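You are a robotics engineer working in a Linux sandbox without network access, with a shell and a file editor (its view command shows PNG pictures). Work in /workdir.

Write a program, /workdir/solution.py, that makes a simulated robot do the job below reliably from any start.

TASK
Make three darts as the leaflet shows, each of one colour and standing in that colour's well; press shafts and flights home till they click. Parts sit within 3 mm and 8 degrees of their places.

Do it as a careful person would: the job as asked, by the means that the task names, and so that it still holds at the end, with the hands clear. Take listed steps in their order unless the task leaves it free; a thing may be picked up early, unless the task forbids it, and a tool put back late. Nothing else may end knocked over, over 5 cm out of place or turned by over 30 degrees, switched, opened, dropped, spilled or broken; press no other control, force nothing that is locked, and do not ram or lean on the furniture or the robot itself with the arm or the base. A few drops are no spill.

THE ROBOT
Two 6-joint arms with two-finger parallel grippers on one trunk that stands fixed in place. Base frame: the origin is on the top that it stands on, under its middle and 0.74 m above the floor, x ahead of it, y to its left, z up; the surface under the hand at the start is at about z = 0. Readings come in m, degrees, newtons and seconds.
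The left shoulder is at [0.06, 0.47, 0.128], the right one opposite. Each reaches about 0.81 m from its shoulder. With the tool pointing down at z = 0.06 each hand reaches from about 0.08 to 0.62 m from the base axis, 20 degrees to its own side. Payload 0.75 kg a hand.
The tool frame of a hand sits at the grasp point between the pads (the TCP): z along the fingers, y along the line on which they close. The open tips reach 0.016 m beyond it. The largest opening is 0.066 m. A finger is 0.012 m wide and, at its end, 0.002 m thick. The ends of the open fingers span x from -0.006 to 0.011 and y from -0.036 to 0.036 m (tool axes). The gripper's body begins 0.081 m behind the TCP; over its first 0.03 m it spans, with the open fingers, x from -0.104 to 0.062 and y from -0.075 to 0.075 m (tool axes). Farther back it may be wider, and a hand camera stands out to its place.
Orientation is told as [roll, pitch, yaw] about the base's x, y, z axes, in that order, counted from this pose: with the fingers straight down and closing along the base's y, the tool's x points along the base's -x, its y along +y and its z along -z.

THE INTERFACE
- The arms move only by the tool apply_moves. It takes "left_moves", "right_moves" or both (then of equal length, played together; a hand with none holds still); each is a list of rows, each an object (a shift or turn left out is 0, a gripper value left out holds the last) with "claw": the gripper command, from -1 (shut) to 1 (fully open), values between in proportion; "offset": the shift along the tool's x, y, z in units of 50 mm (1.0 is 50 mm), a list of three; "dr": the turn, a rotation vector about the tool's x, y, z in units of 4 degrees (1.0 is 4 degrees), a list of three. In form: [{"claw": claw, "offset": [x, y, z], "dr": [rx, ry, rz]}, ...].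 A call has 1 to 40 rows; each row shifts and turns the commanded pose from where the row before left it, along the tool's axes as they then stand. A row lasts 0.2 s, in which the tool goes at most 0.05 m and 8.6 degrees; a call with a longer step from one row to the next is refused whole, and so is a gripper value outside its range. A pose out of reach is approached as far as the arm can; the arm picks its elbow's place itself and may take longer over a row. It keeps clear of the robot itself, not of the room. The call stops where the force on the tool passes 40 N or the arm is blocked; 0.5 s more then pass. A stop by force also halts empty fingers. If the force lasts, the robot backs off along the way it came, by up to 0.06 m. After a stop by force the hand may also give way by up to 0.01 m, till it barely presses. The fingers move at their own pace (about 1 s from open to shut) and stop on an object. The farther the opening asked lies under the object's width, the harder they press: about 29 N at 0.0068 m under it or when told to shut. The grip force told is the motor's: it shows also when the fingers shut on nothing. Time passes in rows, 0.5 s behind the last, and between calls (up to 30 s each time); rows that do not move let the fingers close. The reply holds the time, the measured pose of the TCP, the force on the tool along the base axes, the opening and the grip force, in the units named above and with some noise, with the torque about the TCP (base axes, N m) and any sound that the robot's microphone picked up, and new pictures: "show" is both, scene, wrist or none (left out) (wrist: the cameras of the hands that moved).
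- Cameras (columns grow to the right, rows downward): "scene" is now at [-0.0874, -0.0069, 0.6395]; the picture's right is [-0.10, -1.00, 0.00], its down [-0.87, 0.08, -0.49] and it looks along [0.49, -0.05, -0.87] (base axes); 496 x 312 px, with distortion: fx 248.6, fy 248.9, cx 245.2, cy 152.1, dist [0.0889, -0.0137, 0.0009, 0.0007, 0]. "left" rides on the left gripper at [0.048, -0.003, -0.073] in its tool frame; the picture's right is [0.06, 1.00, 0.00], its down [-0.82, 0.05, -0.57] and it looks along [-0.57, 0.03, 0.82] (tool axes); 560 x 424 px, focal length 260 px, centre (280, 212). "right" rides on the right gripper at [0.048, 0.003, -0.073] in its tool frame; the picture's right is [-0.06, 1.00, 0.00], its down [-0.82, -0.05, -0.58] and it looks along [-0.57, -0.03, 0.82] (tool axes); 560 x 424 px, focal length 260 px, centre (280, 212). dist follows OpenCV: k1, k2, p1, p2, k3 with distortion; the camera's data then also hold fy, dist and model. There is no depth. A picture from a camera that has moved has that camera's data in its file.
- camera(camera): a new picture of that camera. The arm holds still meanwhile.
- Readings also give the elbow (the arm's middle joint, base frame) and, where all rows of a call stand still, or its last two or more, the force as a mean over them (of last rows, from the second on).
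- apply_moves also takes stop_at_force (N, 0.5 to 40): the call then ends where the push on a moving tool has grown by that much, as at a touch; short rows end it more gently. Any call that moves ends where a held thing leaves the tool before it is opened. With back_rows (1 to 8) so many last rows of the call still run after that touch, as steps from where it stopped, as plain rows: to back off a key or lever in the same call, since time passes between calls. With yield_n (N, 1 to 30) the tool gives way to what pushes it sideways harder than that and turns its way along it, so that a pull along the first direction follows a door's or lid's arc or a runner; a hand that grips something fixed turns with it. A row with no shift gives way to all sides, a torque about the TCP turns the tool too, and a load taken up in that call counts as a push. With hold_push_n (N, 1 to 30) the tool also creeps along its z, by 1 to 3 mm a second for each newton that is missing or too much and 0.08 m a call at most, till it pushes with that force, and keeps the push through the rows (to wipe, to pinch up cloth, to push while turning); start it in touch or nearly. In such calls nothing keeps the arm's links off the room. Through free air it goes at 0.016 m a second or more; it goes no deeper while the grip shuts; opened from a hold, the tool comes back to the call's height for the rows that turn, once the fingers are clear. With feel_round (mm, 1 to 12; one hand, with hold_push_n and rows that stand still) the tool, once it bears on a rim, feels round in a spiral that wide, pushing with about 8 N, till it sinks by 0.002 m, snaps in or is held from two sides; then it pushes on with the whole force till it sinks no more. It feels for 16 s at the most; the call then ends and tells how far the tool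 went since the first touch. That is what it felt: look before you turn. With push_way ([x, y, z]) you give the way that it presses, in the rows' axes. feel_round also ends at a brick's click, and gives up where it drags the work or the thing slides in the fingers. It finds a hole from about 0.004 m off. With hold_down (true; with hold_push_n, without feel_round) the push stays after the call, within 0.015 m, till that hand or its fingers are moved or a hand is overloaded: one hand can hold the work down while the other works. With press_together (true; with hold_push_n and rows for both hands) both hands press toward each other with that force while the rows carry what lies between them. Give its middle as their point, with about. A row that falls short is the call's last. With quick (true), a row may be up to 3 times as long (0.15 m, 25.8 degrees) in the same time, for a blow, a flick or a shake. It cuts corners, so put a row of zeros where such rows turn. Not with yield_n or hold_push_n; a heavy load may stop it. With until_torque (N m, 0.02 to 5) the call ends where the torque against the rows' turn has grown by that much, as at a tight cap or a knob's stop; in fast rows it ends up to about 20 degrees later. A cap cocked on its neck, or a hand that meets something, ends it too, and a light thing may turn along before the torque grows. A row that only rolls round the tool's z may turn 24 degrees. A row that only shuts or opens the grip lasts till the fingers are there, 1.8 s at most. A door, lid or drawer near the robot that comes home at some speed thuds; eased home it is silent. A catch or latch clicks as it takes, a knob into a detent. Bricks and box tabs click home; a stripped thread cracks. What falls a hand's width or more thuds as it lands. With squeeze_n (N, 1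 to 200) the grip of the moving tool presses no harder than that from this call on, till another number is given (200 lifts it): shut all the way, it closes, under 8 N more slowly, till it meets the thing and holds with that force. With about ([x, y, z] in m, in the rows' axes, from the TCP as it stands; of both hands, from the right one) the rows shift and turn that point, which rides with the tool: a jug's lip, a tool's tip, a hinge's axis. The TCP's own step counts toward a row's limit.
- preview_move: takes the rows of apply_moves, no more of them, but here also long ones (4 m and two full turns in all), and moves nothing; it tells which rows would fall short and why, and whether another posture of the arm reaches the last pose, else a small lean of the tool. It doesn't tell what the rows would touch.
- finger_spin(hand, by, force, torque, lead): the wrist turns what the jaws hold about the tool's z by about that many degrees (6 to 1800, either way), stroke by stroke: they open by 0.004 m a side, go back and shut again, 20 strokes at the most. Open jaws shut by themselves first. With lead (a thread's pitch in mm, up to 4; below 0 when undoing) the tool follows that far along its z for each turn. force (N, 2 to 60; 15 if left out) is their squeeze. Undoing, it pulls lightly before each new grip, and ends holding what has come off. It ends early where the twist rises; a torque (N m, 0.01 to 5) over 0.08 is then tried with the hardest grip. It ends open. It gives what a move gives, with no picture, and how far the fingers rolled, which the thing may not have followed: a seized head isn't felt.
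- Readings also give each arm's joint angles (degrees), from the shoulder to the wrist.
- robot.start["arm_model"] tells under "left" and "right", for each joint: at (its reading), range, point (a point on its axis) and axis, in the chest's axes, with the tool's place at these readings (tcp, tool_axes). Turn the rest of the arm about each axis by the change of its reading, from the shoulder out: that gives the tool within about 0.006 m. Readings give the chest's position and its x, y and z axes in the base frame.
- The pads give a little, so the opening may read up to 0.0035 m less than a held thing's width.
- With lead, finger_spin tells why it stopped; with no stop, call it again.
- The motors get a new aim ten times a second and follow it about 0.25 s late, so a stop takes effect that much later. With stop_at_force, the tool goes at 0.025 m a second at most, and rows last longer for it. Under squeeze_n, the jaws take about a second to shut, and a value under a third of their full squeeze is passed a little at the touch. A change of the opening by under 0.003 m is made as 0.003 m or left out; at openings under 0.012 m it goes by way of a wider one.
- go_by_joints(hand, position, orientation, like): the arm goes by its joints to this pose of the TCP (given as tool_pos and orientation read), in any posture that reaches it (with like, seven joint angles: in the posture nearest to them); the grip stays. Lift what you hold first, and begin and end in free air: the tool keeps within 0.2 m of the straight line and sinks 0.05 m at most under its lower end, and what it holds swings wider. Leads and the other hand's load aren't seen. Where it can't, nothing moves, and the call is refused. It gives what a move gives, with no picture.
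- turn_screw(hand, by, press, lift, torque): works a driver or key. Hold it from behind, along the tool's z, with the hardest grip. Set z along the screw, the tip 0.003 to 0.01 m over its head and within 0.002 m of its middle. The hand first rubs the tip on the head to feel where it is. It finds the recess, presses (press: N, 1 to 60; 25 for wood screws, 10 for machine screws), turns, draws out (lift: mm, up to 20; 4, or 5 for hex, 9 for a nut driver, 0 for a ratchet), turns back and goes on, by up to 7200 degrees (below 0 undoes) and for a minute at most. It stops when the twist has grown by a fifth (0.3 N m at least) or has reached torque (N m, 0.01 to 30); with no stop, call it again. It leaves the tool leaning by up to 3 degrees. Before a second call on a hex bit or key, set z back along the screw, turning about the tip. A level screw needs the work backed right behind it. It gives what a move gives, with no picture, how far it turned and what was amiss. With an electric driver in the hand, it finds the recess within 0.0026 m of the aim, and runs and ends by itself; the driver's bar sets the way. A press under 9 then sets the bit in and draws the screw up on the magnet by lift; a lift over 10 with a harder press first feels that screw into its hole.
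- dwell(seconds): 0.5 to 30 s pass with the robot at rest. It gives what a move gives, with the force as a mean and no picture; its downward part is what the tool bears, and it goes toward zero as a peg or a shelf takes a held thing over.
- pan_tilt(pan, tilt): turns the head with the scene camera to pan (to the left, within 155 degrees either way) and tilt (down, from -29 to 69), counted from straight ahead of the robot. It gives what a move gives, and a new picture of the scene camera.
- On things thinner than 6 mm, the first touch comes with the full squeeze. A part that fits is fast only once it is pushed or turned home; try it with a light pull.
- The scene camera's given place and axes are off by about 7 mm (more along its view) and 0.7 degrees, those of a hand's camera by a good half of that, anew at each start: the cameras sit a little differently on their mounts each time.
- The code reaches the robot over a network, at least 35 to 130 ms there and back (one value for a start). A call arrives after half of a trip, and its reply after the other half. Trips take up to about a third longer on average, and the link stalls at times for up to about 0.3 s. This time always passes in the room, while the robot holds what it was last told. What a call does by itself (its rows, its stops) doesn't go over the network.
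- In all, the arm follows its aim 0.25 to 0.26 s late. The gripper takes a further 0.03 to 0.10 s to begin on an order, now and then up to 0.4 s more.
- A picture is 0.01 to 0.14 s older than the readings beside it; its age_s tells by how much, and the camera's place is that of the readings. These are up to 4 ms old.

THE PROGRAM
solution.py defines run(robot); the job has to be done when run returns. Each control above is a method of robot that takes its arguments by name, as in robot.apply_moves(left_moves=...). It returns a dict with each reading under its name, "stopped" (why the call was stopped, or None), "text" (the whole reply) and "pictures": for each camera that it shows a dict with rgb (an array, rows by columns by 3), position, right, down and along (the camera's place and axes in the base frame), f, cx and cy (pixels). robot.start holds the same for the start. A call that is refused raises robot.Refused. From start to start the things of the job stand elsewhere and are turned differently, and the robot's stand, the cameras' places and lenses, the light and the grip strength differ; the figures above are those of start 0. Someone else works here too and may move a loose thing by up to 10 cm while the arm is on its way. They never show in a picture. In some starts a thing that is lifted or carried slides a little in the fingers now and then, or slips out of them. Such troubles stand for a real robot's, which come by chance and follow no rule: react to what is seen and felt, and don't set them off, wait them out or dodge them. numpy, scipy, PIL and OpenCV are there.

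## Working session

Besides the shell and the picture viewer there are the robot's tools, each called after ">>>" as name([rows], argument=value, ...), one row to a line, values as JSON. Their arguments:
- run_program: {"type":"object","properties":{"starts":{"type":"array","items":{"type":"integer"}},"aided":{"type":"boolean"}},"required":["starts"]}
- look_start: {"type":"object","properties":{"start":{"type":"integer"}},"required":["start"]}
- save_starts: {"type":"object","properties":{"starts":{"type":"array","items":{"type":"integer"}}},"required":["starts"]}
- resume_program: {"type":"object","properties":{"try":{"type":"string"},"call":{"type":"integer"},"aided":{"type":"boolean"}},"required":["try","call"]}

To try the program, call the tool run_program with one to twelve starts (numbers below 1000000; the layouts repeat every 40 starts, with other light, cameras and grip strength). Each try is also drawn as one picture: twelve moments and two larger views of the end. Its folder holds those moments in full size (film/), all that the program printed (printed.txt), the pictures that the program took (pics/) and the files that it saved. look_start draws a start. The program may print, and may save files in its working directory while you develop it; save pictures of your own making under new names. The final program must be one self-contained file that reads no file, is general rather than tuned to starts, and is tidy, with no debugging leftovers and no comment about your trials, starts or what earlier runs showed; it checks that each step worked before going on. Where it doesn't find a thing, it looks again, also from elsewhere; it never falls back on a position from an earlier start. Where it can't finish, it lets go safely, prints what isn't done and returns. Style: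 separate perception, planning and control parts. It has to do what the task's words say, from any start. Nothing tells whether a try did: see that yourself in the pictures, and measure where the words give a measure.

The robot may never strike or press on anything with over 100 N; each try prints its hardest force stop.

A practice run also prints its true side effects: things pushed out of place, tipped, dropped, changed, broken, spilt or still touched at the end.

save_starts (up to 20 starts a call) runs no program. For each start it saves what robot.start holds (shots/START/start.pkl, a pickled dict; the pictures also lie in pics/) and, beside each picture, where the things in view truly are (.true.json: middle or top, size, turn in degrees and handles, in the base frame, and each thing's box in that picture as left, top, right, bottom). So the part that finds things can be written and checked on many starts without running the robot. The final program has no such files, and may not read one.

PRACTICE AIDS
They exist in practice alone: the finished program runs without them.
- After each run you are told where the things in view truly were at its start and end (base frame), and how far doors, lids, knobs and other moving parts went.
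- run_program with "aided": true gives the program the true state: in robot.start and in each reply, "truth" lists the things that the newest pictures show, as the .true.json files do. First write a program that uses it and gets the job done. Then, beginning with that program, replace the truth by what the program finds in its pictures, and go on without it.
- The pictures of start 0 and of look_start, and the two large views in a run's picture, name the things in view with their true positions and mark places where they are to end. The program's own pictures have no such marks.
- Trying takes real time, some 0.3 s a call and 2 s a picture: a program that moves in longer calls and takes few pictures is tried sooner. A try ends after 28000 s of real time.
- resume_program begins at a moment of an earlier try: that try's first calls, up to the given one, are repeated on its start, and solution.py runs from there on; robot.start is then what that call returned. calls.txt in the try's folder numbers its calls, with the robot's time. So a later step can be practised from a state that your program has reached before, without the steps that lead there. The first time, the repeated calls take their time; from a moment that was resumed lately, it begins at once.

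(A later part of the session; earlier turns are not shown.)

```bash
cd /workdir && wc -l src/*.py && cat src/00_head.py src/10_geometry.py src/20_arm.py
```

```text
   30 src/00_head.py
  153 src/10_geometry.py
  130 src/20_arm.py
  121 src/30_things.py
  157 src/40_pictures.py
  151 src/45_calibration.py
   98 src/60_routes.py
  112 src/70_rig.py
  952 total
"""Assembles three darts in their stand with a two-armed robot.

The robot first photographs the table with both hand cameras. From these
pictures it finds the furniture and the parts, and works out how far its arms
truly are from their readings. It then follows the leaflet: noses, shafts,
collars, flights. One hand carries a part while the other watches it from the
side, and every step is checked before the next begins.

Lengths are in metres, angles in radians, poses are 4 x 4 matrices in the base
frame. A part's frame sits at its lower end with z along its axis.
"""
import copy
import itertools
from dataclasses import dataclass, field

import cv2
import numpy as np
from scipy.spatial import ConvexHull

MM = 1e-3
DEG = np.pi / 180
X, Y, Z = np.eye(3)
HANDS = ('left', 'right')
COLOURS = ('red', 'blue', 'green')


class Setback(Exception):
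    """A step did not work and has to be looked at again."""


# =============================================================================
# Geometry
# =============================================================================

def shift(vector):
    pose = np.eye(4)
    pose[:3, 3] = vector
    return pose


def turn(vector):
    pose = np.eye(4)
    pose[:3, :3] = cv2.Rodrigues(np.asarray(vector, float))[0]
    return pose


def invert(pose):
    back = np.eye(4)
    back[:3, :3] = pose[:3, :3].T
    back[:3, 3] = -pose[:3, 3] @ pose[:3, :3]
    return back


def carry(pose, points):
    return np.asarray(points) @ pose[:3, :3].T + pose[:3, 3]


def unit(vectors):
    return vectors / (np.linalg.norm(vectors, axis=-1, keepdims=True) + 1e-12)


def angle_between(a, b):
    return np.arccos(np.clip(unit(a) @ unit(b), -1, 1))


def wrap(angle, period=2 * np.pi):
    return (angle + period / 2) % period - period / 2


def nudge(twist):
    """The pose made of a shift (first three values) and a rotation vector."""
    return shift(twist[:3]) @ turn(twist[3:])


def twist_of(pose):
    """The inverse of nudge, for turns under half a circle."""
    r = pose[:3, :3]
    axis = np.array([r[2, 1] - r[1, 2], r[0, 2] - r[2, 0], r[1, 0] - r[0, 1]]) / 2
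    angle = np.arctan2(np.linalg.norm(axis), (np.trace(r) - 1) / 2)
    return np.r_[pose[:3, 3], unit(axis) * angle]


def twist_map(pose):
    """Converts a small twist in the axes of pose into one about the base origin."""
    axes = pose[:3, :3]
    return np.block([[axes, np.cross(pose[:3, 3], axes.T).T], [np.zeros((3, 3)), axes]])


def flat_pose(x, y, yaw):
    return shift([x, y, 0]) @ turn(Z * yaw)


def yaw_of(vector):
    return np.arctan2(vector[1], vector[0])


def box(xs, ys, zs):
    """Corners of a box whose bounds are given in millimetres."""
    return np.array(list(itertools.product(xs, ys, zs))) * MM


def circle(radius, height, sides=24):
    angles = np.arange(sides) * 2 * np.pi / sides
    return np.c_[radius * np.cos(angles), radius * np.sin(angles), np.full(sides, height)]


def cylinder(radius, bottom, top, sides=24):
    return np.vstack([circle(radius, bottom, sides), circle(radius, top, sides)])


class Solid:
    """A union of convex pieces, each given by its corners.

    It is kept as bounding planes and as points along the edges. Each point
    knows the two planes that meet there and the length of edge it stands for.
    """

    def __init__(self, *pieces, spacing=4 * MM):
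        planes, points, faces, lengths, self.starts = [], [], [], [], []
        for corners in pieces:
            hull = ConvexHull(corners)
            own, face = np.unique(hull.equations.round(6) + 0.0, axis=0, return_inverse=True)
            face = face.ravel() + len(planes)
            self.starts.append(len(planes))
            planes.extend(own)
            for i, k in zip(*np.nonzero(face[:, None] < face[hull.neighbors])):
                a, b = corners[np.delete(hull.simplices[i], k)]
                length = np.linalg.norm(b - a)
                count = int(length / spacing) + 1
                points.extend(a + np.outer(np.arange(count) + 0.5, b - a) / count)
                faces += [(face[i], face[hull.neighbors[i, k]])] * count
                lengths += [length / count] * count
        self.planes, self.faces, self.lengths = map(np.array, (planes, faces, lengths))
        self.points = np.vstack([points, *pieces])
        self.centre = (self.points.min(0) + self.points.max(0)) / 2
        self.radius = np.linalg.norm(self.points - self.centre, axis=1).max()

    def at(self, pose):
        moved = copy.copy(self)
        moved.planes = self.planes @ invert(pose)
        moved.points = carry(pose, self.points)
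        moved.centre = carry(pose, self.centre)
        return moved

    def distance(self, points):
        """A lower bound of each point's distance, negative inside."""
        heights = self.planes[:, :3] @ points.T + self.planes[:, 3:]
        return np.maximum.reduceat(heights, self.starts).min(0)

    def gap(self, other, enough):
        """The room between two solids, reckoned up to `enough`."""
        if np.linalg.norm(self.centre - other.centre) > self.radius + other.radius + enough:
            return enough
        for a, b in ((self, other), (other, self)):
            near = ((a.points - b.centre) ** 2).sum(1) < (b.radius + enough) ** 2
            if near.any():
                enough = min(enough, b.distance(a.points[near]).min())
        return enough

    def blocks(self, eye, points, margin=0.0, upto=1.0):
        """Which lines of sight meet the solid, followed `upto` times as far as their points."""
        rays = points - eye
        towards = self.centre - eye
        hit = towards @ towards - (unit(rays) @ towards) ** 2 < (self.radius + margin) ** 2
        if hit.any():
            slopes = self.planes[:, :3] @ rays[hit].T + 1e-12
            crossings = (margin - self.planes @ np.r_[eye, 1])[:, None] / slopes
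            enter = np.maximum.reduceat(np.where(slopes < 0, crossings, 0), self.starts)
            leave = np.minimum.reduceat(np.where(slopes > 0, crossings, upto), self.starts)
            hit[hit] = (np.maximum(enter, 0) < np.minimum(leave, upto)).any(0)
        return hit

    def contour(self, eye):
        """Points where lines of sight graze the pieces, with outward normals and edge vectors."""
        facing = self.planes @ np.r_[eye, 1] > 0
        kept = np.nonzero(facing[self.faces[:, 0]] != facing[self.faces[:, 1]])[0]
        first, second = self.planes[self.faces[kept].T, :3]
        along = unit(np.cross(first, second))
        outward = unit(np.cross(along, self.points[kept] - eye))
        outward *= np.sign((outward * (first + second)).sum(1, keepdims=True))
        return self.points[kept], outward, along * self.lengths[kept, None]


# =============================================================================
# The robot's arms
# =============================================================================

UPPER_ARM, FOREARM, HAND_LENGTH = np.hypot(0.3, 0.05955), 0.3, 0.1997
ELBOW_CRANK = np.arctan2(0.05955, 0.3)
# Usable joint ranges; the waist counts towards the robot's middle.
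JOINT_LOW = np.array([-50, -60, 24, -150, 14, -166]) * DEG
JOINT_HIGH = np.array([75.5, 64, 152, 150, 119, 166]) * DEG
FULL_OPENING = 66 * MM
TIP = 16.3 * MM                     # how far the fingertips reach beyond the TCP
CAMERA_PLACE = np.array([48, 0, -73]) * MM

# How far an arm may be from its readings: six joint zeros, the place of its
# foot, and the shift and turn of its camera on the mount.
ARM_ERROR_SPREAD = np.r_[np.array([1.5, 1, 1, 4, 4, 4]) * DEG, [5 * MM] * 3,
                         [4 * MM] * 3, [0.35 * DEG] * 3]


def finger_solid(side):
    """A finger with its gripping face in the plane y = 0."""
    sections = [box((-5, 7), (0, 2), (16.3,)), box((-11, 11), (0, 10), (0,)),
                box((-22, 16), (0, 21), (-20,)), box((-30, 25), (0, 29), (-43,)),
                box((-20, 15), (0, 29), (-70,))]
    return Solid(np.vstack(sections) * [1, side, 1])


FINGERS = {side: finger_solid(side) for side in (-1, 1)}
GRIPPER_BODY = Solid(box((-30, 20), (-75, 75), (-97, -70)),        # rail
                     box((-42, 25), (-37, 37), (-225, -97)),       # motor and wrist
                     box((-125, -42), (-25, 25), (-137, -92)),     # bracket
                     spacing=8 * MM)
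CAMERA_BODY = Solid(box((20, 62), (-13, 13), (-95, -70)), spacing=8 * MM)
ELBOW_BODY = Solid(box((-22, 60), (-36, 36), (200, 322)), spacing=20 * MM)
FOREARM_BODY = Solid(cylinder(0.04, -0.02, 0.32, sides=8), spacing=20 * MM)


def gripper_solids(tool, opening):
    fingers = [FINGERS[side].at(tool @ shift(Y * side * opening / 2)) for side in FINGERS]
    return fingers + [GRIPPER_BODY.at(tool), CAMERA_BODY.at(tool)]


def tool_turn(heading, tilt, roll=0.0):
    """Fingers tilted from straight down towards a heading; unrolled, the camera is below."""
    return turn(Z * heading) @ turn(Y * (np.pi - tilt)) @ turn(Z * roll)


class Arm:
    """Kinematics of one arm, both as its motors tell them and as they truly are."""

    def __init__(self, hand):
        self.hand = hand
        self.side = 1 if hand == 'left' else -1
        self.shoulder = np.array([0.06, 0.47 * self.side, 0.128])
        self.error = np.zeros(len(ARM_ERROR_SPREAD))

    def joint_frames(self, joints):
        """The nominal frame after each joint, and the tool's."""
        frames, frame = [], shift(self.shoulder)
        reaches = (0 * Z, 0 * Z, np.array([0.05955, 0, 0.3]), 0 * Z, FOREARM * Z, 0 * Z)
        for angle, axis, reach in zip(joints, (Z, Y, Y, Z, Y, Z), reaches):
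            link = turn(axis * angle)
            link[:3, 3] = reach
            frame = frame @ link
            frames.append(frame)
        return frames + [frame @ shift(Z * HAND_LENGTH)]

    def nominal_pose(self, joints):
        return self.joint_frames(joints)[-1]

    def nominal_joints(self, tool):
        """Elbow-up joint angles for a nominal tool pose, or None out of reach."""
        wrist = tool[:3, 3] - tool[:3, 2] * HAND_LENGTH - self.shoulder
        cosine = (wrist @ wrist - UPPER_ARM ** 2 - FOREARM ** 2) / (2 * UPPER_ARM * FOREARM)
        if abs(cosine) > 1:
            return None
        bend = np.arccos(cosine)
        waist = yaw_of(wrist)
        lean = (np.arctan2(np.hypot(*wrist[:2]), wrist[2])
                - np.arctan2(FOREARM * np.sin(bend), UPPER_ARM + FOREARM * cosine))
        rest = (turn(Z * waist) @ turn(Y * (lean + bend)))[:3, :3].T @ tool[:3, :3]
        return np.array([waist, lean - ELBOW_CRANK, bend + ELBOW_CRANK, yaw_of(rest[:, 2]),
                         np.arccos(np.clip(rest[2, 2], -1, 1)),
                         np.arctan2(rest[2, 1], -rest[2, 0])])

    def pose(self, joints, error=None):
        """Where the tool truly is at these joint readings."""
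        error = self.error if error is None else error
        return shift(error[6:9]) @ self.nominal_pose(joints + error[:6])

    def joints_for(self, tool):
        """The joint readings that truly give a tool pose, or None where there are none."""
        joints = self.nominal_joints(shift(-self.error[6:9]) @ tool)
        if joints is None:
            return None
        joints -= self.error[:6]
        ranged = joints * (-self.side, 1, 1, 1, 1, 1)
        return joints if (ranged > JOINT_LOW).all() and (ranged < JOINT_HIGH).all() else None

    def camera_pose(self, joints, reported, error=None):
        """Where the hand camera truly is, given its reported pose."""
        error = self.error if error is None else error
        mount = invert(self.nominal_pose(joints)) @ reported
        return self.pose(joints, error) @ mount @ nudge(error[9:])

    def torques(self, joints, force, point):
        """The joint torques with which the arm exerts a force at a point."""
        frames = self.joint_frames(joints + self.error[:6])
        point = point - self.error[6:9]
        return np.array([frame[:3, column] @ np.cross(point - frame[:3, 3], force)
                         for frame, column in zip(frames, (2, 1, 1, 2, 1, 2))])

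    def solids(self, joints, opening):
        """The two fingers, the gripper's body, its camera, the forearm and the elbow."""
        frames = self.joint_frames(joints + self.error[:6])
        foot = shift(self.error[6:9])
        return gripper_solids(foot @ frames[-1], opening) + [FOREARM_BODY.at(foot @ frames[3]),
                                                             ELBOW_BODY.at(foot @ frames[1])]

    def read_joints(self, reply):
        """The joint readings of a reply, refined by the finer reading of the tool's pose."""
        roll, pitch, yaw = np.array(reply[self.hand + '_orientation']) * DEG
        tool = (shift(reply[self.hand + '_tool_pos']) @ turn(Z * yaw) @ turn(Y * pitch)
                @ turn(X * roll) @ turn(Y * np.pi))
        signs = np.array([-self.side, 1, 1, -self.side, 1, -self.side])
        coarse = np.delete(reply[self.hand + '_joint angles'], 2) * signs * DEG
        fine = self.nominal_joints(tool)
        return fine if fine is not None and np.abs(fine - coarse).max() < DEG else coarse
```

```bash
cd /workdir && cat src/30_things.py src/40_pictures.py
```

```text
# =============================================================================
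# The things of the job
# =============================================================================

STAND_TOP, BOARD_TOP, RACK_TOP = 32 * MM, 8.5 * MM, 33 * MM
WELL_FLOOR, RACK_FLOOR = 22 * MM, 11 * MM
WELL_PLACES = dict(zip(COLOURS, np.outer([75, 0, -75], Y) * MM))
RACK_HOLES = box((60,), (-65, 0, 65), (0,)) + Z * RACK_FLOOR
RING_RADIUS, RING_INNER_RADIUS = 17.7 * MM, 11.35 * MM

STAND = Solid(box((-40, 40), (-115, 115), (0, STAND_TOP / MM)))
RING = Solid(cylinder(RING_RADIUS, STAND_TOP - 0.05 * MM, STAND_TOP, sides=36))
RING_HOLE = Solid(cylinder(RING_INNER_RADIUS, STAND_TOP - 0.05 * MM, STAND_TOP, sides=36))
BOARD_SIZE = np.array([300, 220]) * MM
BOARD = Solid(box((-150, 150), (-110, 110), (0, BOARD_TOP / MM)), spacing=6 * MM)
RACK = Solid(box((45, 75), (-90, 90), (0, RACK_TOP / MM)))
PINS = Solid(*(cylinder(2.8 * MM, 0, 21 * MM, sides=6) + place
               for place in box((48, -61), (-65, 0, 65), (0,))))
TABLE = Solid(box((-500, 900), (-900, 900), (-100, 0)), spacing=9)
# The leaflet and the room's corner, seen from midway between the two boards.
LEAFLET = Solid(np.vstack([box((149, 344), (-213, 213), (0,)),
                           box((320, 344), (-213, 213), (266,))]), spacing=8 * MM)
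WALLS = Solid(box((375, 900), (-900, 900), (0, 900)), box((-900, 900), (620, 900), (0, 900)),
              spacing=9)
# The head's mast and the feet of the arms.
TRUNK = [Solid(cylinder(0.052, 0, 0.11, sides=12), cylinder(0.04, 0, 0.7, sides=8), spacing=15 * MM),
         *(Solid(cylinder(0.105, 0, 0.02, sides=12), cylinder(0.08, 0, 0.19, sides=12),
                 spacing=15 * MM).at(shift(Arm(hand).shoulder * (1, 1, 0))) for hand in HANDS)]


@dataclass(frozen=True)
class Kind:
    """The shape of a kind of part, and how it rests and is held."""
    name: str
    radius: float
    length: float
    solid: Solid
    lying: tuple                # poses in which it lies along x on a level top


def round_kind(name, radius, length):
    lying = shift([-length / 2, 0, radius]) @ turn(Y * 90 * DEG)
    return Kind(name, radius, length, Solid(cylinder(radius, 0, length), spacing=2 * MM), (lying,))


def flight_kind():
    radius, length = 5.65 * MM, 52 * MM
    profile = ((5, 2), (17.3, 14), (19.6, 32), (5, 32))
    fin = np.array([(r, y, z) for r, z in profile for y in (-0.6, 0.6)]) * MM
    fins = [carry(turn(Z * k * 120 * DEG), fin) for k in range(3)]
    on_two_fins = shift([-length / 2, 0, 9.7 * MM]) @ turn(Y * 86 * DEG) @ turn(Z * np.pi)
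    on_one_fin = shift([-length / 2, 0, 16 * MM]) @ turn(Y * 84 * DEG)
    return Kind('flight', radius, length, Solid(cylinder(radius, 0, length), *fins, spacing=2 * MM),
                (on_two_fins, on_one_fin))


NOSE = round_kind('nose', 8.7 * MM, 28 * MM)
SHAFT = round_kind('shaft', 3 * MM, 120 * MM)
COLLAR = round_kind('collar', 7.25 * MM, 11 * MM)
FLIGHT = flight_kind()


@dataclass(eq=False)
class Part:
    """A part and what is known of it."""
    kind: Kind
    colour: str
    pose: np.ndarray = None     # None while it is not known where it is
    dart: str = None            # the dart it has become part of
    views: list = field(default_factory=list)       # pictures of it as it is now

    def __str__(self):
        return f'{self.colour} {self.kind.name}'

    def solid(self):
        return self.kind.solid.at(self.pose)

    def point(self, share):
        """A point on the axis: 0 is the lower end and 1 the upper."""
        return carry(self.pose, Z * share * self.kind.length)


class Scene:
    """Where the furniture and the parts are."""

    def __init__(self, stand, boards):
        self.stand = stand
        self.boards = boards        # poses of the shafts' board and the flights' board
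        self.parts = [Part(kind, 'brass' if kind is COLLAR else colour)
                      for kind in (NOSE, SHAFT, COLLAR, FLIGHT) for colour in COLOURS]
        left, right = (board[:3, 3] for board in boards)
        middle = flat_pose(*(left + right)[:2] / 2, yaw_of(left - right) - 90 * DEG)
        self.leaflet = LEAFLET.at(middle)
        self.fixtures = [RACK.at(boards[0]), PINS.at(boards[1]), self.leaflet, WALLS.at(middle), *TRUNK]

    def well(self, colour):
        """The pose of a nose that stands in a well."""
        return self.stand @ shift(WELL_PLACES[colour] + Z * WELL_FLOOR)

    def tops(self):
        """The flat things that parts may rest on."""
        return [STAND.at(self.stand), TABLE] + [BOARD.at(board) for board in self.boards]

    def others(self, part=None):
        return [other for other in self.parts if other is not part and other.pose is not None]

    def things(self, part=None):
        """Everything that stands on the tops, save one part."""
        return self.fixtures + [other.solid() for other in self.others(part)]

    def floor(self, point):
        """The height of the top that lies under a point."""
        for solid, height in zip(self.tops(), (STAND_TOP, -1, BOARD_TOP, BOARD_TOP)):
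            if height > 0 and solid.distance(np.array([[point[0], point[1], MM]]))[0] < 0:
                return height
        return 0.0

    def fitted(self, dart, kind):
        return next((part for part in self.parts if part.dart == dart and part.kind is kind), None)


# =============================================================================
# Perception: pictures and edges
# =============================================================================

def above(value, limit, width):
    """A soft test that goes from 0 to 1 as the value passes the limit."""
    return np.clip(0.5 + (value - limit) / width, 0, 1)


def likeness(colour, rgb):
    """How much each pixel looks like a material, from 0 to 1."""
    red, green, blue = np.moveaxis(np.log(rgb.astype(np.float32) + 6), -1, 0)
    if colour == 'red':
        return above(red - green, 0.45, 0.2) * above(blue - green, -0.3, 0.1)
    if colour == 'green':
        return above(green - red, 0.28, 0.2) * above(green - blue, 0.12, 0.1)
    if colour == 'blue':
        return above(blue - red, 0.4, 0.2) * above(blue - green, 0.18, 0.1)
    if colour == 'brass':
        return above(green - blue, 0.5, 0.2) * above(green - red, -0.3, 0.1)
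    return above(red - blue, 0.1, 0.1) * above(green - red, -0.4, 0.1)      # wood


class View:
    """A hand camera's picture, with the state of both arms when it was taken."""

    def __init__(self, reply, hand, arms):
        picture = reply['pictures'][hand]
        self.hand = hand
        self.image = cv2.GaussianBlur(np.ascontiguousarray(picture['rgb']), (0, 0), 0.7)
        self.size = np.array(self.image.shape[1::-1])
        self.focal = picture['f']
        self.middle = np.array([picture['cx'], picture['cy']]) - 0.5
        left, _, right = np.linalg.svd(np.c_[picture['right'], picture['down'], picture['along']])
        self.reported = shift(picture['position'])
        self.reported[:3, :3] = left @ right
        self.joints = {h: arms[h].read_joints(reply) for h in HANDS}
        self.openings = {h: reply[h + '_opening'] for h in HANDS}
        self.place(arms)

    def place(self, arms):
        """Works out where the camera and the hands were, by the arms' calibration."""
        self.pose = arms[self.hand].camera_pose(self.joints[self.hand], self.reported)
        self.eye = self.pose[:3, 3]
        self.tools = {h: arms[h].pose(self.joints[h]) for h in HANDS}
        self.hands = []
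        for h in HANDS:
            solids = arms[h].solids(self.joints[h], self.openings[h])
            self.hands += solids[:2] if h == self.hand else solids

    def project(self, points):
        """Pixels and depths of points."""
        local = (points - self.eye) @ self.pose[:3, :3]
        depth = np.maximum(local[..., 2], 1e-4)
        return self.middle + self.focal * local[..., :2] / depth[..., None], depth

    def frames(self, pixels, border=3):
        return ((pixels > border) & (pixels < self.size - 1 - border)).all(-1)

    def at_height(self, pixel, height):
        """The point at some height that a pixel looks at."""
        ray = self.pose[:3, :3] @ np.r_[(pixel - self.middle) / self.focal, 1]
        return self.eye + ray * (height - self.eye[2]) / min(ray[2], -1e-3)

    def sample(self, pixels):
        """Colours at a two-dimensional array of pixels."""
        return cv2.remap(self.image, pixels.astype(np.float32), None, cv2.INTER_LINEAR,
                         borderMode=cv2.BORDER_REPLICATE)

    def blobs(self, colour, least=12):
        """The patches of one colour, each as an array of pixels."""
        mask = (likeness(colour, self.image) > 0.5) & (self.image.max(2) > 35)
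        _, labels, stats, _ = cv2.connectedComponentsWithStats(mask.astype(np.uint8))
        return [np.argwhere(labels[y:y + h, x:x + w] == i)[:, ::-1] + (x, y)
                for i, (x, y, w, h, area) in enumerate(stats) if i and area >= least]

    def motion_rows(self, points, normals):
        """How many pixels the points move along picture normals for a twist about the origin."""
        pixels, depth = self.project(points)
        slant = -((pixels - self.middle) * normals).sum(1) / self.focal
        gradient = np.c_[normals, slant] @ self.pose[:3, :3].T * (self.focal / depth)[:, None]
        return np.c_[gradient, np.cross(points, gradient)]


@dataclass
class Edges:
    """The outline of a model in one view, set against the edges found there."""
    normals: np.ndarray         # in the picture, away from the coloured side
    rows: np.ndarray            # see View.motion_rows
    weights: np.ndarray
    offsets: np.ndarray         # pixels from the outline to the edge
    found: np.ndarray


def visible_outline(view, solid, hiders=(), alike=(), floor=-1.0):
    """Points of a solid's outline above `floor` that should show as edges, with normals and weights.

    `hiders` matter where they stand in front, things of like colour also behind.
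    """
    points, outward, along = solid.contour(view.eye)
    pixels, depth = view.project(points)
    kept = view.frames(pixels) & (depth > 0.03) & (points[:, 2] > floor)
    beside = points + outward * (2 * depth / view.focal)[:, None]
    tests = [(other, points, 2 * MM, 1.0) for other in view.hands]
    tests += [(other, points, 0.3 * MM, 1.0) for other in hiders]
    tests += [(other, beside, 0.0, 9.0) for other in (solid, *alike)]
    for other, targets, margin, upto in tests:
        if kept.any():
            kept[kept] = ~other.blocks(view.eye, targets[kept], margin, upto)
    spans = np.linalg.norm(view.project(points[kept] + along[kept])[0] - pixels[kept], axis=1)
    return points[kept], unit(outward[kept] @ view.pose[:3, :2]), np.minimum(spans / 3, 1)


def edge_offsets(view, pixels, normals, colour, reach):
    """Searches along each normal for the place where a colour ends."""
    steps = np.arange(-reach - 4, reach + 4.1, 0.5)
    rgb = view.sample(pixels[:, None] + normals[:, None] * steps[:, None]).astype(np.float32)
    like = likeness(colour, rgb)
    inner = np.arange(8, len(steps) - 8)
    contrast = sum(like[:, inner - k] - like[:, inner + k] for k in (2, 3, 4, 5)) / 4
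    sharpness = like[:, inner - 1] - like[:, inner + 1]
    best = np.argmax(contrast + 0.05 * sharpness - 0.1 * np.abs(steps[inner]) / reach, axis=1)
    line = np.arange(len(best))
    change = rgb[line, inner[best] + 4] - rgb[line, inner[best] - 4]
    slope = np.maximum(np.einsum('nsc,nc->ns', np.gradient(rgb, axis=1), change), 0)
    offsets = steps[inner[best]]
    for _ in range(4):
        weights = slope ** 2 * np.exp(-0.3 * (steps - offsets[:, None]) ** 2) + 1e-9
        offsets = weights @ steps / weights.sum(1)
    return offsets, contrast[line, best] > 0.45


def find_edges(view, solid, colour, reach, hollow=False, **hidden):
    """Edges near a solid's outline, or None if it is out of sight. A hollow has the colour outside."""
    points, normals, weights = visible_outline(view, solid, **hidden)
    if weights.sum() < 1:
        return None
    normals = -normals if hollow else normals
    offsets, found = edge_offsets(view, view.project(points)[0], normals, colour, reach)
    return Edges(normals, view.motion_rows(points, normals), weights, offsets, found)


def robust_step(rows, offsets, weights, state, spread, tolerance):
    """The change of a state that best explains measured offsets, and its covariance.

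    Beforehand the state is expected at zero within `spread`. Offsets that stay
    unexplained by more than `tolerance` count less and less.
    """
    scaled, step = rows * spread, np.zeros(len(state))
    for widening in (4, 2, 1.4, 1, 1, 1):
        misses = (offsets - scaled @ step) / (tolerance * widening)
        trust = weights / tolerance ** 2 / (1 + misses ** 2)
        information = scaled.T @ (scaled * trust[:, None]) + np.eye(len(state))
        step = np.linalg.solve(information, scaled.T @ (offsets * trust) - state / spread)
    return step * spread, np.linalg.inv(information) * np.outer(spread, spread)
```

```bash
cd /workdir && cat src/45_calibration.py src/60_routes.py src/70_rig.py; cat dev/build.sh dev/tcal.py dev/truth.py tmp/exp_survey.py
```

```text
# =============================================================================
# Perception: the furniture, and the arms' calibration by it
# =============================================================================

def ring_pixels(view):
    """The middles of the stand's three painted rings in a picture, or None."""
    spots = []
    for colour in COLOURS:
        spots.append([])
        for blob in view.blobs(colour, least=40):
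            outline = cv2.convexHull(blob.astype(np.int32))
            filled = cv2.moments(outline)
            if filled['m00'] < 1.05 * len(blob):
                continue
            middle = np.array([filled['m10'], filled['m01']]) / filled['m00']
            rim = np.array([view.at_height(pixel, STAND_TOP) for pixel in outline[:, 0]])
            radii = np.linalg.norm(rim - view.at_height(middle, STAND_TOP), axis=1) / RING_RADIUS
            if 0.6 < radii.min() and radii.max() < 1.45:
                spots[-1].append(middle)
    spacing = np.linalg.norm(WELL_PLACES['red'])
    for trio in itertools.product(*spots):
        red, blue, green = (view.at_height(pixel, STAND_TOP) for pixel in trio)
        if (abs(np.linalg.norm(red - green) / (2 * spacing) - 1) < 0.2
                and np.linalg.norm((red + green) / 2 - blue) < 0.15 * spacing):
            return np.array(trio)
    return None


def stand_from_rings(view, pixels):
    red, blue, green = (view.at_height(pixel, STAND_TOP) for pixel in pixels)
    return flat_pose(*blue[:2], yaw_of(red - green) - 90 * DEG)


def ring_middles(view, stand, pixels):
    """Sets the rings' middles against the model's, in the form of edges."""
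    points = np.repeat(carry(stand, np.array(list(WELL_PLACES.values())) + Z * STAND_TOP), 2, axis=0)
    normals = np.tile(np.eye(2), (3, 1))
    offsets = ((np.repeat(pixels, 2, axis=0) - view.project(points)[0]) * normals).sum(1)
    return Edges(normals, view.motion_rows(points, normals), np.full(6, 9.0), offsets, np.ones(6, bool))


def stand_edges(view, stand, reach, scene=None):
    """Edges of the stand's top and of its rings."""
    things = scene.things() if scene else []
    found = [find_edges(view, STAND.at(stand), 'wood', reach, hiders=things, floor=8 * MM)]
    for colour, place in WELL_PLACES.items():
        for ring in (RING, RING_HOLE):
            found.append(find_edges(view, ring.at(stand @ shift(place)), colour, min(reach, 4),
                                    hollow=ring is RING_HOLE, hiders=things))
    return [edges for edges in found if edges]


def board_edges(view, board, reach, hiders):
    edges = find_edges(view, BOARD.at(board), 'wood', reach, hiders=hiders, floor=BOARD_TOP - 0.2 * MM)
    return [edges] if edges else []


def adjust(arms, furniture, sightings, tolerance):
    """One joint correction of the arms' errors and the furniture's poses.

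    Each sighting is a view, the index of a piece of furniture and a list of edges.
    Returns the new poses and the share of the edges that they explain.
    """
    count = len(ARM_ERROR_SPREAD)
    views = list({id(view): view for view, _, _ in sightings}.values())
    first_view = 2 * count + 3 * len(furniture)
    spread = np.r_[ARM_ERROR_SPREAD, ARM_ERROR_SPREAD, [0.1] * 3 * len(furniture),
                   [0.1 * MM, 0.1 * MM, 0.1 * MM, 0.03 * DEG, 0.03 * DEG, 0.03 * DEG] * len(views)]
    state = np.zeros(len(spread))
    state[:2 * count] = np.concatenate([arms[hand].error for hand in HANDS])
    rows, offsets, weights = [], [], []
    for view, index, found in sightings:
        arm, back = arms[view.hand], invert(view.pose)
        motion = np.zeros((6, len(spread)))
        for k, probe in enumerate(np.eye(count) * 1e-6):
            moved = arm.camera_pose(view.joints[view.hand], view.reported, arm.error + probe)
            motion[:, HANDS.index(view.hand) * count + k] = -twist_of(moved @ back) / 1e-6
        motion[:, 2 * count + 3 * index + np.arange(3)] = twist_map(furniture[index])[:, (0, 1, 5)]
        motion[:, first_view + 6 * views.index(view) + np.arange(6)] = twist_map(view.pose)
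        for edges in found:
            rows.append(edges.rows[edges.found] @ motion)
            offsets.append(edges.offsets[edges.found])
            weights.append(edges.weights[edges.found])
    rows, offsets, weights = np.vstack(rows), np.concatenate(offsets), np.concatenate(weights)
    step, _ = robust_step(rows, offsets, weights, state, spread, tolerance)
    for i, hand in enumerate(HANDS):
        arms[hand].error += step[i * count:(i + 1) * count]
    moves = step[2 * count:first_view].reshape(-1, 3)
    explained = np.average(np.abs(offsets - rows @ step) < 2 * tolerance, weights=weights)
    return [pose @ flat_pose(*move) for pose, move in zip(furniture, moves)], explained


def find_boards(views, stand):
    """Finds a board on either side of the robot in a map of wood-coloured places."""
    cell = 4 * MM
    xs, ys = np.arange(-0.1, 0.75, cell), np.arange(-0.75, 0.75, cell)
    grid = np.stack([*np.meshgrid(xs, ys, indexing='ij'), np.full((len(xs), len(ys)), BOARD_TOP)], -1)
    votes, seen = np.zeros(grid.shape[:2]), np.zeros(grid.shape[:2])
    for view in views:
        pixels, depth = view.project(grid)
        rgb = view.sample(np.clip(pixels, -9, 999))
        clear = view.frames(pixels) & (depth > 0.05) & (rgb.max(2) > 70)
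        votes += clear * (2 * likeness('wood', rgb) - 1)
        seen += clear
    wood = (votes / np.maximum(seen, 1)).astype(np.float32)
    wood[STAND.at(stand).distance(grid.reshape(-1, 3)).reshape(wood.shape) < 0.015] = 0
    around = np.stack(np.meshgrid(*[np.arange(-55, 56) * cell] * 2, indexing='ij'), -1)
    best = {}
    for yaw in np.arange(-24, 25, 1.5) * DEG:
        beyond = (np.abs(around @ turn(Z * yaw)[:2, :2]) - BOARD_SIZE / 2).max(-1)
        kernel = np.where(np.abs(beyond) < 0.025, -np.sign(beyond), 0).astype(np.float32)
        match = cv2.filter2D(wood, -1, kernel, borderType=cv2.BORDER_CONSTANT)
        for side in (1, -1):
            scores = np.where(grid[..., 1] * side > 0.1, match, -np.inf)
            at = np.unravel_index(scores.argmax(), scores.shape)
            if side not in best or scores[at] > best[side][0]:
                best[side] = scores[at], flat_pose(*grid[at][:2], yaw)
    return [best[1][1], best[-1][1]]


def calibrate(arms, views):
    """Calibrates both arms by the stand and the boards, and returns the scene."""
    def settle(furniture, sightings, tolerance):
        furniture, explained = adjust(arms, furniture, sightings, tolerance)
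        for view in views:
            view.place(arms)
        return furniture, explained

    rings = [(view, pixels) for view in views if (pixels := ring_pixels(view)) is not None]
    if {view.hand for view, _ in rings} != set(HANDS):
        raise Setback('the stand is not seen by both hands')
    guesses = [stand_from_rings(view, pixels) for view, pixels in rings]
    stand = min(guesses, key=lambda a: sum(np.linalg.norm(a - b) for b in guesses))
    for tolerance in (20, 6, 2):
        (stand,), _ = settle([stand], [(view, 0, [ring_middles(view, stand, pixels)])
                                       for view, pixels in rings], tolerance)
    for reach in (10, 5, 3):
        (stand,), _ = settle([stand], [(view, 0, stand_edges(view, stand, reach))
                                       for view, _ in rings], reach / 5)
    furniture = [stand] + find_boards(views, stand)
    for reach in (14, 8, 4, 3, 2):
        hiders = [STAND.at(furniture[0]), RACK.at(furniture[1])]
        sightings = [(view, 0, stand_edges(view, furniture[0], reach)) for view in views]
        sightings += [(view, i, board_edges(view, furniture[i], reach, hiders))
                      for view in views for i in (1, 2)]
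        furniture, explained = settle(furniture, sightings, reach / 5)
    if explained < 0.75:
        raise Setback('the furniture does not fit the pictures')
    return Scene(furniture[0], furniture[1:])


# =============================================================================
# Planning: ways through free space
# =============================================================================

ROUTE_MARGIN = 22 * MM


def least_gap(solids, obstacles, enough):
    for solid, obstacle in itertools.product(solids, obstacles):
        enough = solid.gap(obstacle, enough)
        if enough < 0:
            break
    return enough


def stride(arm, start, end):
    """Roughly how far the fastest point of the hand goes between two postures."""
    change = np.abs(end - start)
    move = twist_of(invert(arm.pose(start)) @ arm.pose(end))
    return max(np.linalg.norm(move[:3]), 0.3 * np.linalg.norm(move[3:]),
               0.4 * change[:3].max(), 0.25 * change[3:].max())


def straight(arm, start, end, step):
    """Joint angles along a straight line between two tool poses, or None if it leaves the reach."""
    move = twist_of(invert(start) @ end)
    count = int(max(np.linalg.norm(move[:3]), 0.2 * np.linalg.norm(move[3:])) / step) + 1
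    path = [arm.joints_for(start @ nudge(move * (i + 1) / count)) for i in range(count)]
    return None if any(joints is None for joints in path) else path


def strain(joints):
    """How awkward a posture is: stretched, near the wrist's dead point or near a joint's limit."""
    degrees = joints / DEG
    excess = ((55 - degrees[2]) / 25, (degrees[2] - 145) / 20, (35 - degrees[4]) / 15,
              (degrees[4] - 105) / 14, (abs(degrees[5]) - 130) / 35, (abs(degrees[3]) - 20) / 70)
    return sum(max(0.0, share) ** 2 for share in excess)


def home_joints(arm):
    """A raised posture over the arm's own side of the table."""
    return np.array([-22 * arm.side, -10, 94, 0, 92, 0]) * DEG


def plan_route(arm, start, end, opening, obstacles, load=None):
    """Postures that lead from start to end clear of the obstacles, or None.

    `load` is a solid in the tool's frame. Next to its ends the route need not be
    clearer than the ends themselves are.
    """
    def room(joints):
        solids = arm.solids(joints, opening) + ([load.at(arm.pose(joints))] if load else [])
        return least_gap(solids, obstacles, ROUTE_MARGIN)

    ends = [(joints, min(room(joints), ROUTE_MARGIN) * 0.8 - 2 * MM) for joints in (start, end)]
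    checked = {}

    def clear(a, b):
        key = (a.tobytes(), b.tobytes())
        if key not in checked:
            between = np.linspace(a, b, int(stride(arm, a, b) / (18 * MM)) + 2)
            checked[key] = all(
                room(joints) >= min(ROUTE_MARGIN, *(gap + 0.12 * stride(arm, joints, near)
                                                    for near, gap in ends))
                for joints in itertools.chain(between[2::4], between[::4], between[1::2]))
        return checked[key]

    def escapes(joints):
        tool = arm.pose(joints)
        inward = unit((arm.shoulder - tool[:3, 3]) * (1, 1, 0))
        moves = [Z * 0.04, Z * 0.09, Z * 0.16, inward * 0.06 + Z * 0.05, inward * 0.08 + Z * 0.12,
                 -tool[:3, 2] * 0.06, -tool[:3, 2] * 0.12, -X * 0.06 + Z * 0.03]
        found = [arm.joints_for(shift(move) @ tool) for move in moves]
        return [[]] + [[posture] for posture in found if posture is not None]

    if clear(start, end):
        return [end]
    middle = (start + end) / 2
    overhead = [np.r_[middle[0], np.array(lift) * DEG, 0, middle[4:]] for lift in ((-4, 88), (-4, 65))]
    middles = [[], [home_joints(arm)]] + [[posture] for posture in overhead]
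    routes = [[start] + a + b + c + [end]
              for a, b, c in itertools.product(escapes(start), middles, escapes(end))]
    routes.sort(key=lambda route: sum(stride(arm, a, b) + 0.04 for a, b in zip(route, route[1:])))
    for route in routes:
        legs = sorted(zip(route, route[1:]), key=lambda leg: np.abs(leg[1] - leg[0]).sum())
        if all(clear(a, b) for a, b in legs):
            return route[1:]
    return None


def survey_joints(arm):
    """Raised postures that show the whole side of the table and turn every joint widely."""
    postures = ((-62, 6, 89, -4, 105, -82), (-7, 13, 86, -43, 108, -111), (-19, -9, 113, -43, 102, 11),
                (-16, 15, 83, -39, 93, 96), (-11, -3, 98, -4, 95, 79), (-30, -2, 93, 6, 97, 81),
                (-59, -4, 99, 30, 85, 58), (-39, -2, 106, 49, 88, 124), (-25, 2, 96, 29, 91, 63))
    return np.array(postures) * (arm.side, 1, 1, arm.side, 1, arm.side) * DEG


# =============================================================================
# Control: moving soft joints accurately
# =============================================================================

PLAY = np.array([0.22, 0.55, 0.32, 0.18, 0.13, 0.13]) * DEG      # friction lag of a moving joint
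STIFFNESS = np.array([41, 265, 227, 11, 37, 10.0])               # N m per radian


class Rig:
    """The link to the robot.

    A joint trails its command by a steady sag, and by its friction against the
    way it last went. Both are added to the commands, and the sag is learnt anew
    from each free move.
    """

    def __init__(self, robot):
        self.robot = robot
        self.arms = {hand: Arm(hand) for hand in HANDS}
        self._note(robot.start)
        self.command = dict(self.joints)
        self.sag = {hand: np.zeros(6) for hand in HANDS}
        self.way = {hand: np.zeros(6) for hand in HANDS}
        self.asked = {hand: self.opening(hand) for hand in HANDS}

    def _note(self, reply):
        self.reply = reply
        self.joints = {hand: arm.read_joints(reply) for hand, arm in self.arms.items()}

    def tool(self, hand):
        return self.arms[hand].pose(self.joints[hand])

    def opening(self, hand):
        return self.reply[hand + '_opening']

    def solids(self, hand):
        return self.arms[hand].solids(self.joints[hand], self.opening(hand))

    def look(self, *hands):
        """Lets the arms come to rest and returns a view from each of these hands."""
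        self._note(self.robot.apply_moves(**{hand + '_moves': [{}] for hand in hands}, show='wrist'))
        return [View(self.reply, hand, self.arms) for hand in hands]

    def _rows(self, hand, commands, start):
        """Rows of apply_moves through commanded postures, and the posture after each row."""
        arm, rows, reached = self.arms[hand], [], []
        for end in commands:
            for count in itertools.count(1):
                postures = np.linspace(start, end, count + 1)
                poses = [arm.nominal_pose(joints) for joints in postures]
                moves = np.array([twist_of(invert(a) @ b) for a, b in zip(poses, poses[1:])])
                if (np.linalg.norm(moves.reshape(-1, 2, 3), axis=2) < (0.042, 8 * DEG)).all():
                    break
            rows += [{'offset': (move[:3] / 0.05).tolist(), 'dr': (move[3:] / (4 * DEG)).tolist()}
                     for move in moves]
            reached += list(postures[1:])
            start = end
        return rows, reached

    def reaches(self, hand, path):
        """Whether the robot itself finds a path from its present posture in reach."""
        rows, _ = self._rows(hand, path, self.command[hand])
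        while len(rows) > 40:
            first, second = (nudge(np.r_[np.array(row['offset']) * 0.05, np.array(row['dr']) * 4 * DEG])
                             for row in rows[:2])
            move = twist_of(first @ second)
            rows[:2] = [{'offset': (move[:3] / 0.05).tolist(), 'dr': (move[3:] / (4 * DEG)).tolist()}]
        return 'short' not in self.robot.preview_move(**{hand + '_moves': rows})['text']

    def _send(self, hand, commands):
        """Plays commanded postures and returns the text of the replies."""
        rows, reached = self._rows(hand, commands, self.command[hand])
        rows[0]['claw'] = float(np.clip(2 * self.asked[hand] / FULL_OPENING - 1, -1, 1))
        text = ''
        for first in range(0, len(rows), 40):
            self._note(self.robot.apply_moves(**{hand + '_moves': rows[first:first + 40]}))
            self.command[hand] = reached[:first + 40][-1]
            text += self.reply['text']
            if self.reply['stopped']:
                self.command[hand] = self.joints[hand]
                raise Setback(f'the {hand} arm was stopped: {self.reply["stopped"]}')
        return text

    def follow(self, hand, path, opening=None, torques=None, free=True):
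        """Moves through postures, one row each at least, and returns the replies' text.

        `torques` holds, for each posture, what the joints are to exert there.
        A move that is not `free` touches something and tells nothing of the sag.
        """
        if opening is not None:
            self.asked[hand] = opening
        way, here, commands = self.way[hand], self.joints[hand], []
        driven = np.zeros(6, bool)
        for i, joints in enumerate(path):
            moving = np.abs(joints - here) > 0.06 * DEG
            way[moving] = np.sign(joints - here)[moving]
            here, driven = np.where(moving, joints, here), driven | moving
            give = 0 if torques is None else torques[i] / STIFFNESS
            commands.append(joints + self.sag[hand] + PLAY * way + give)
        text = self._send(hand, commands)
        if free:
            lag = self.command[hand] - self.joints[hand] - PLAY * way
            self.sag[hand][driven] = np.clip(lag, -3 * DEG, 3 * DEG)[driven]
        return text

    def grip(self, hand, opening):
        """Sets the fingers, the arm staying as it is, and returns the opening reached."""
        self.asked[hand] = opening
        self._send(hand, [self.command[hand]])
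        return self.opening(hand)


#!/bin/bash
# builds dev/lib.py from the sources; with an argument also solution.py (optionally with an extra tail file)
cd /workdir; cat src/*.py > dev/lib.py
if [ "$1" = "sol" ]; then cat dev/lib.py $2 > solution.py; fi
import os; os.environ['OMP_NUM_THREADS']='1'
import sys; sys.path.insert(0,'/workdir/dev')
import lib
from lib import *
from truth import layout
import pickle,time
np.set_printoptions(precision=1,suppress=True,linewidth=220)
def load(d):
    log=pickle.load(open(d+'/log.pkl','rb')); arms={h:Arm(h) for h in HANDS}
    return log,arms,[View(r,r['hand'],arms) for r in log]
if __name__=='__main__':
  oa=lib.adjust; EX=[]
  def adj(*a):
      o=oa(*a); EX.append(o[1]); return o
  lib.adjust=adj
  for d in sys.argv[1:]:
    log,arms,views=load(d); t=time.time(); EX.clear()
    nr=''.join(v.hand[0] for v in views if ring_pixels(v) is not None)
    try: sc=calibrate(arms,views)
    except Setback as e: print(d,e,nr,np.array(EX)*100); continue
    L=layout(int(d.split('start')[1]))
    err=[np.r_[(P[:2,3]-L[n]['centre'][:2])*1000,yaw_of(P[:,0])/DEG-L[n]['yaw']-90] for P,n in zip([sc.stand]+sc.boards,('dart stand','shaft board','flight board'))]
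    print(d[-8:],nr,'%.1fs'%(time.time()-t),(np.array(EX)*100).round().astype(int),*err)
    for h in HANDS: e=arms[h].error; print('    ',h[0],e[:6]/DEG,e[6:12]*1000,e[12:]/DEG)
    pickle.dump(({h:arms[h].error for h in HANDS},sc.stand,sc.boards),open(d+'/cal.pkl','wb'))
import json,glob,numpy as np
def layout(s):
    out={};col=[]
    for f in sorted(glob.glob('/workdir/shots/%d/pics/*.true.json'%(s%40))):
        d=json.load(open(f)); d=d if isinstance(d,list) else d.get('things',d)
        for t in d:
            if 'collar' in t['name']:
                if not any(np.allclose(t['centre'],c['centre'],atol=2e-3) for c in col): col.append(t)
            else: out[t['name']]=t
    out['collars']=col
    return out
def run(robot):
    import pickle
    rig=Rig(robot); log=[]
    rig.follow('right',[home_joints(rig.arms['right'])])
    for hand in HANDS:
        arm=rig.arms[hand]
        for q in survey_joints(arm):
            if not rig.reaches(hand,[q]): print('not in reach',hand,q/DEG); continue
            rig.follow(hand,[q]); q1=rig.joints[hand]
            v=rig.look(hand); log.append(dict(rig.reply,hand=hand,want=q,q1=q1,cmd=rig.command[hand],way=rig.way[hand].copy()))
    pickle.dump(log,open('log.pkl','wb'))
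```

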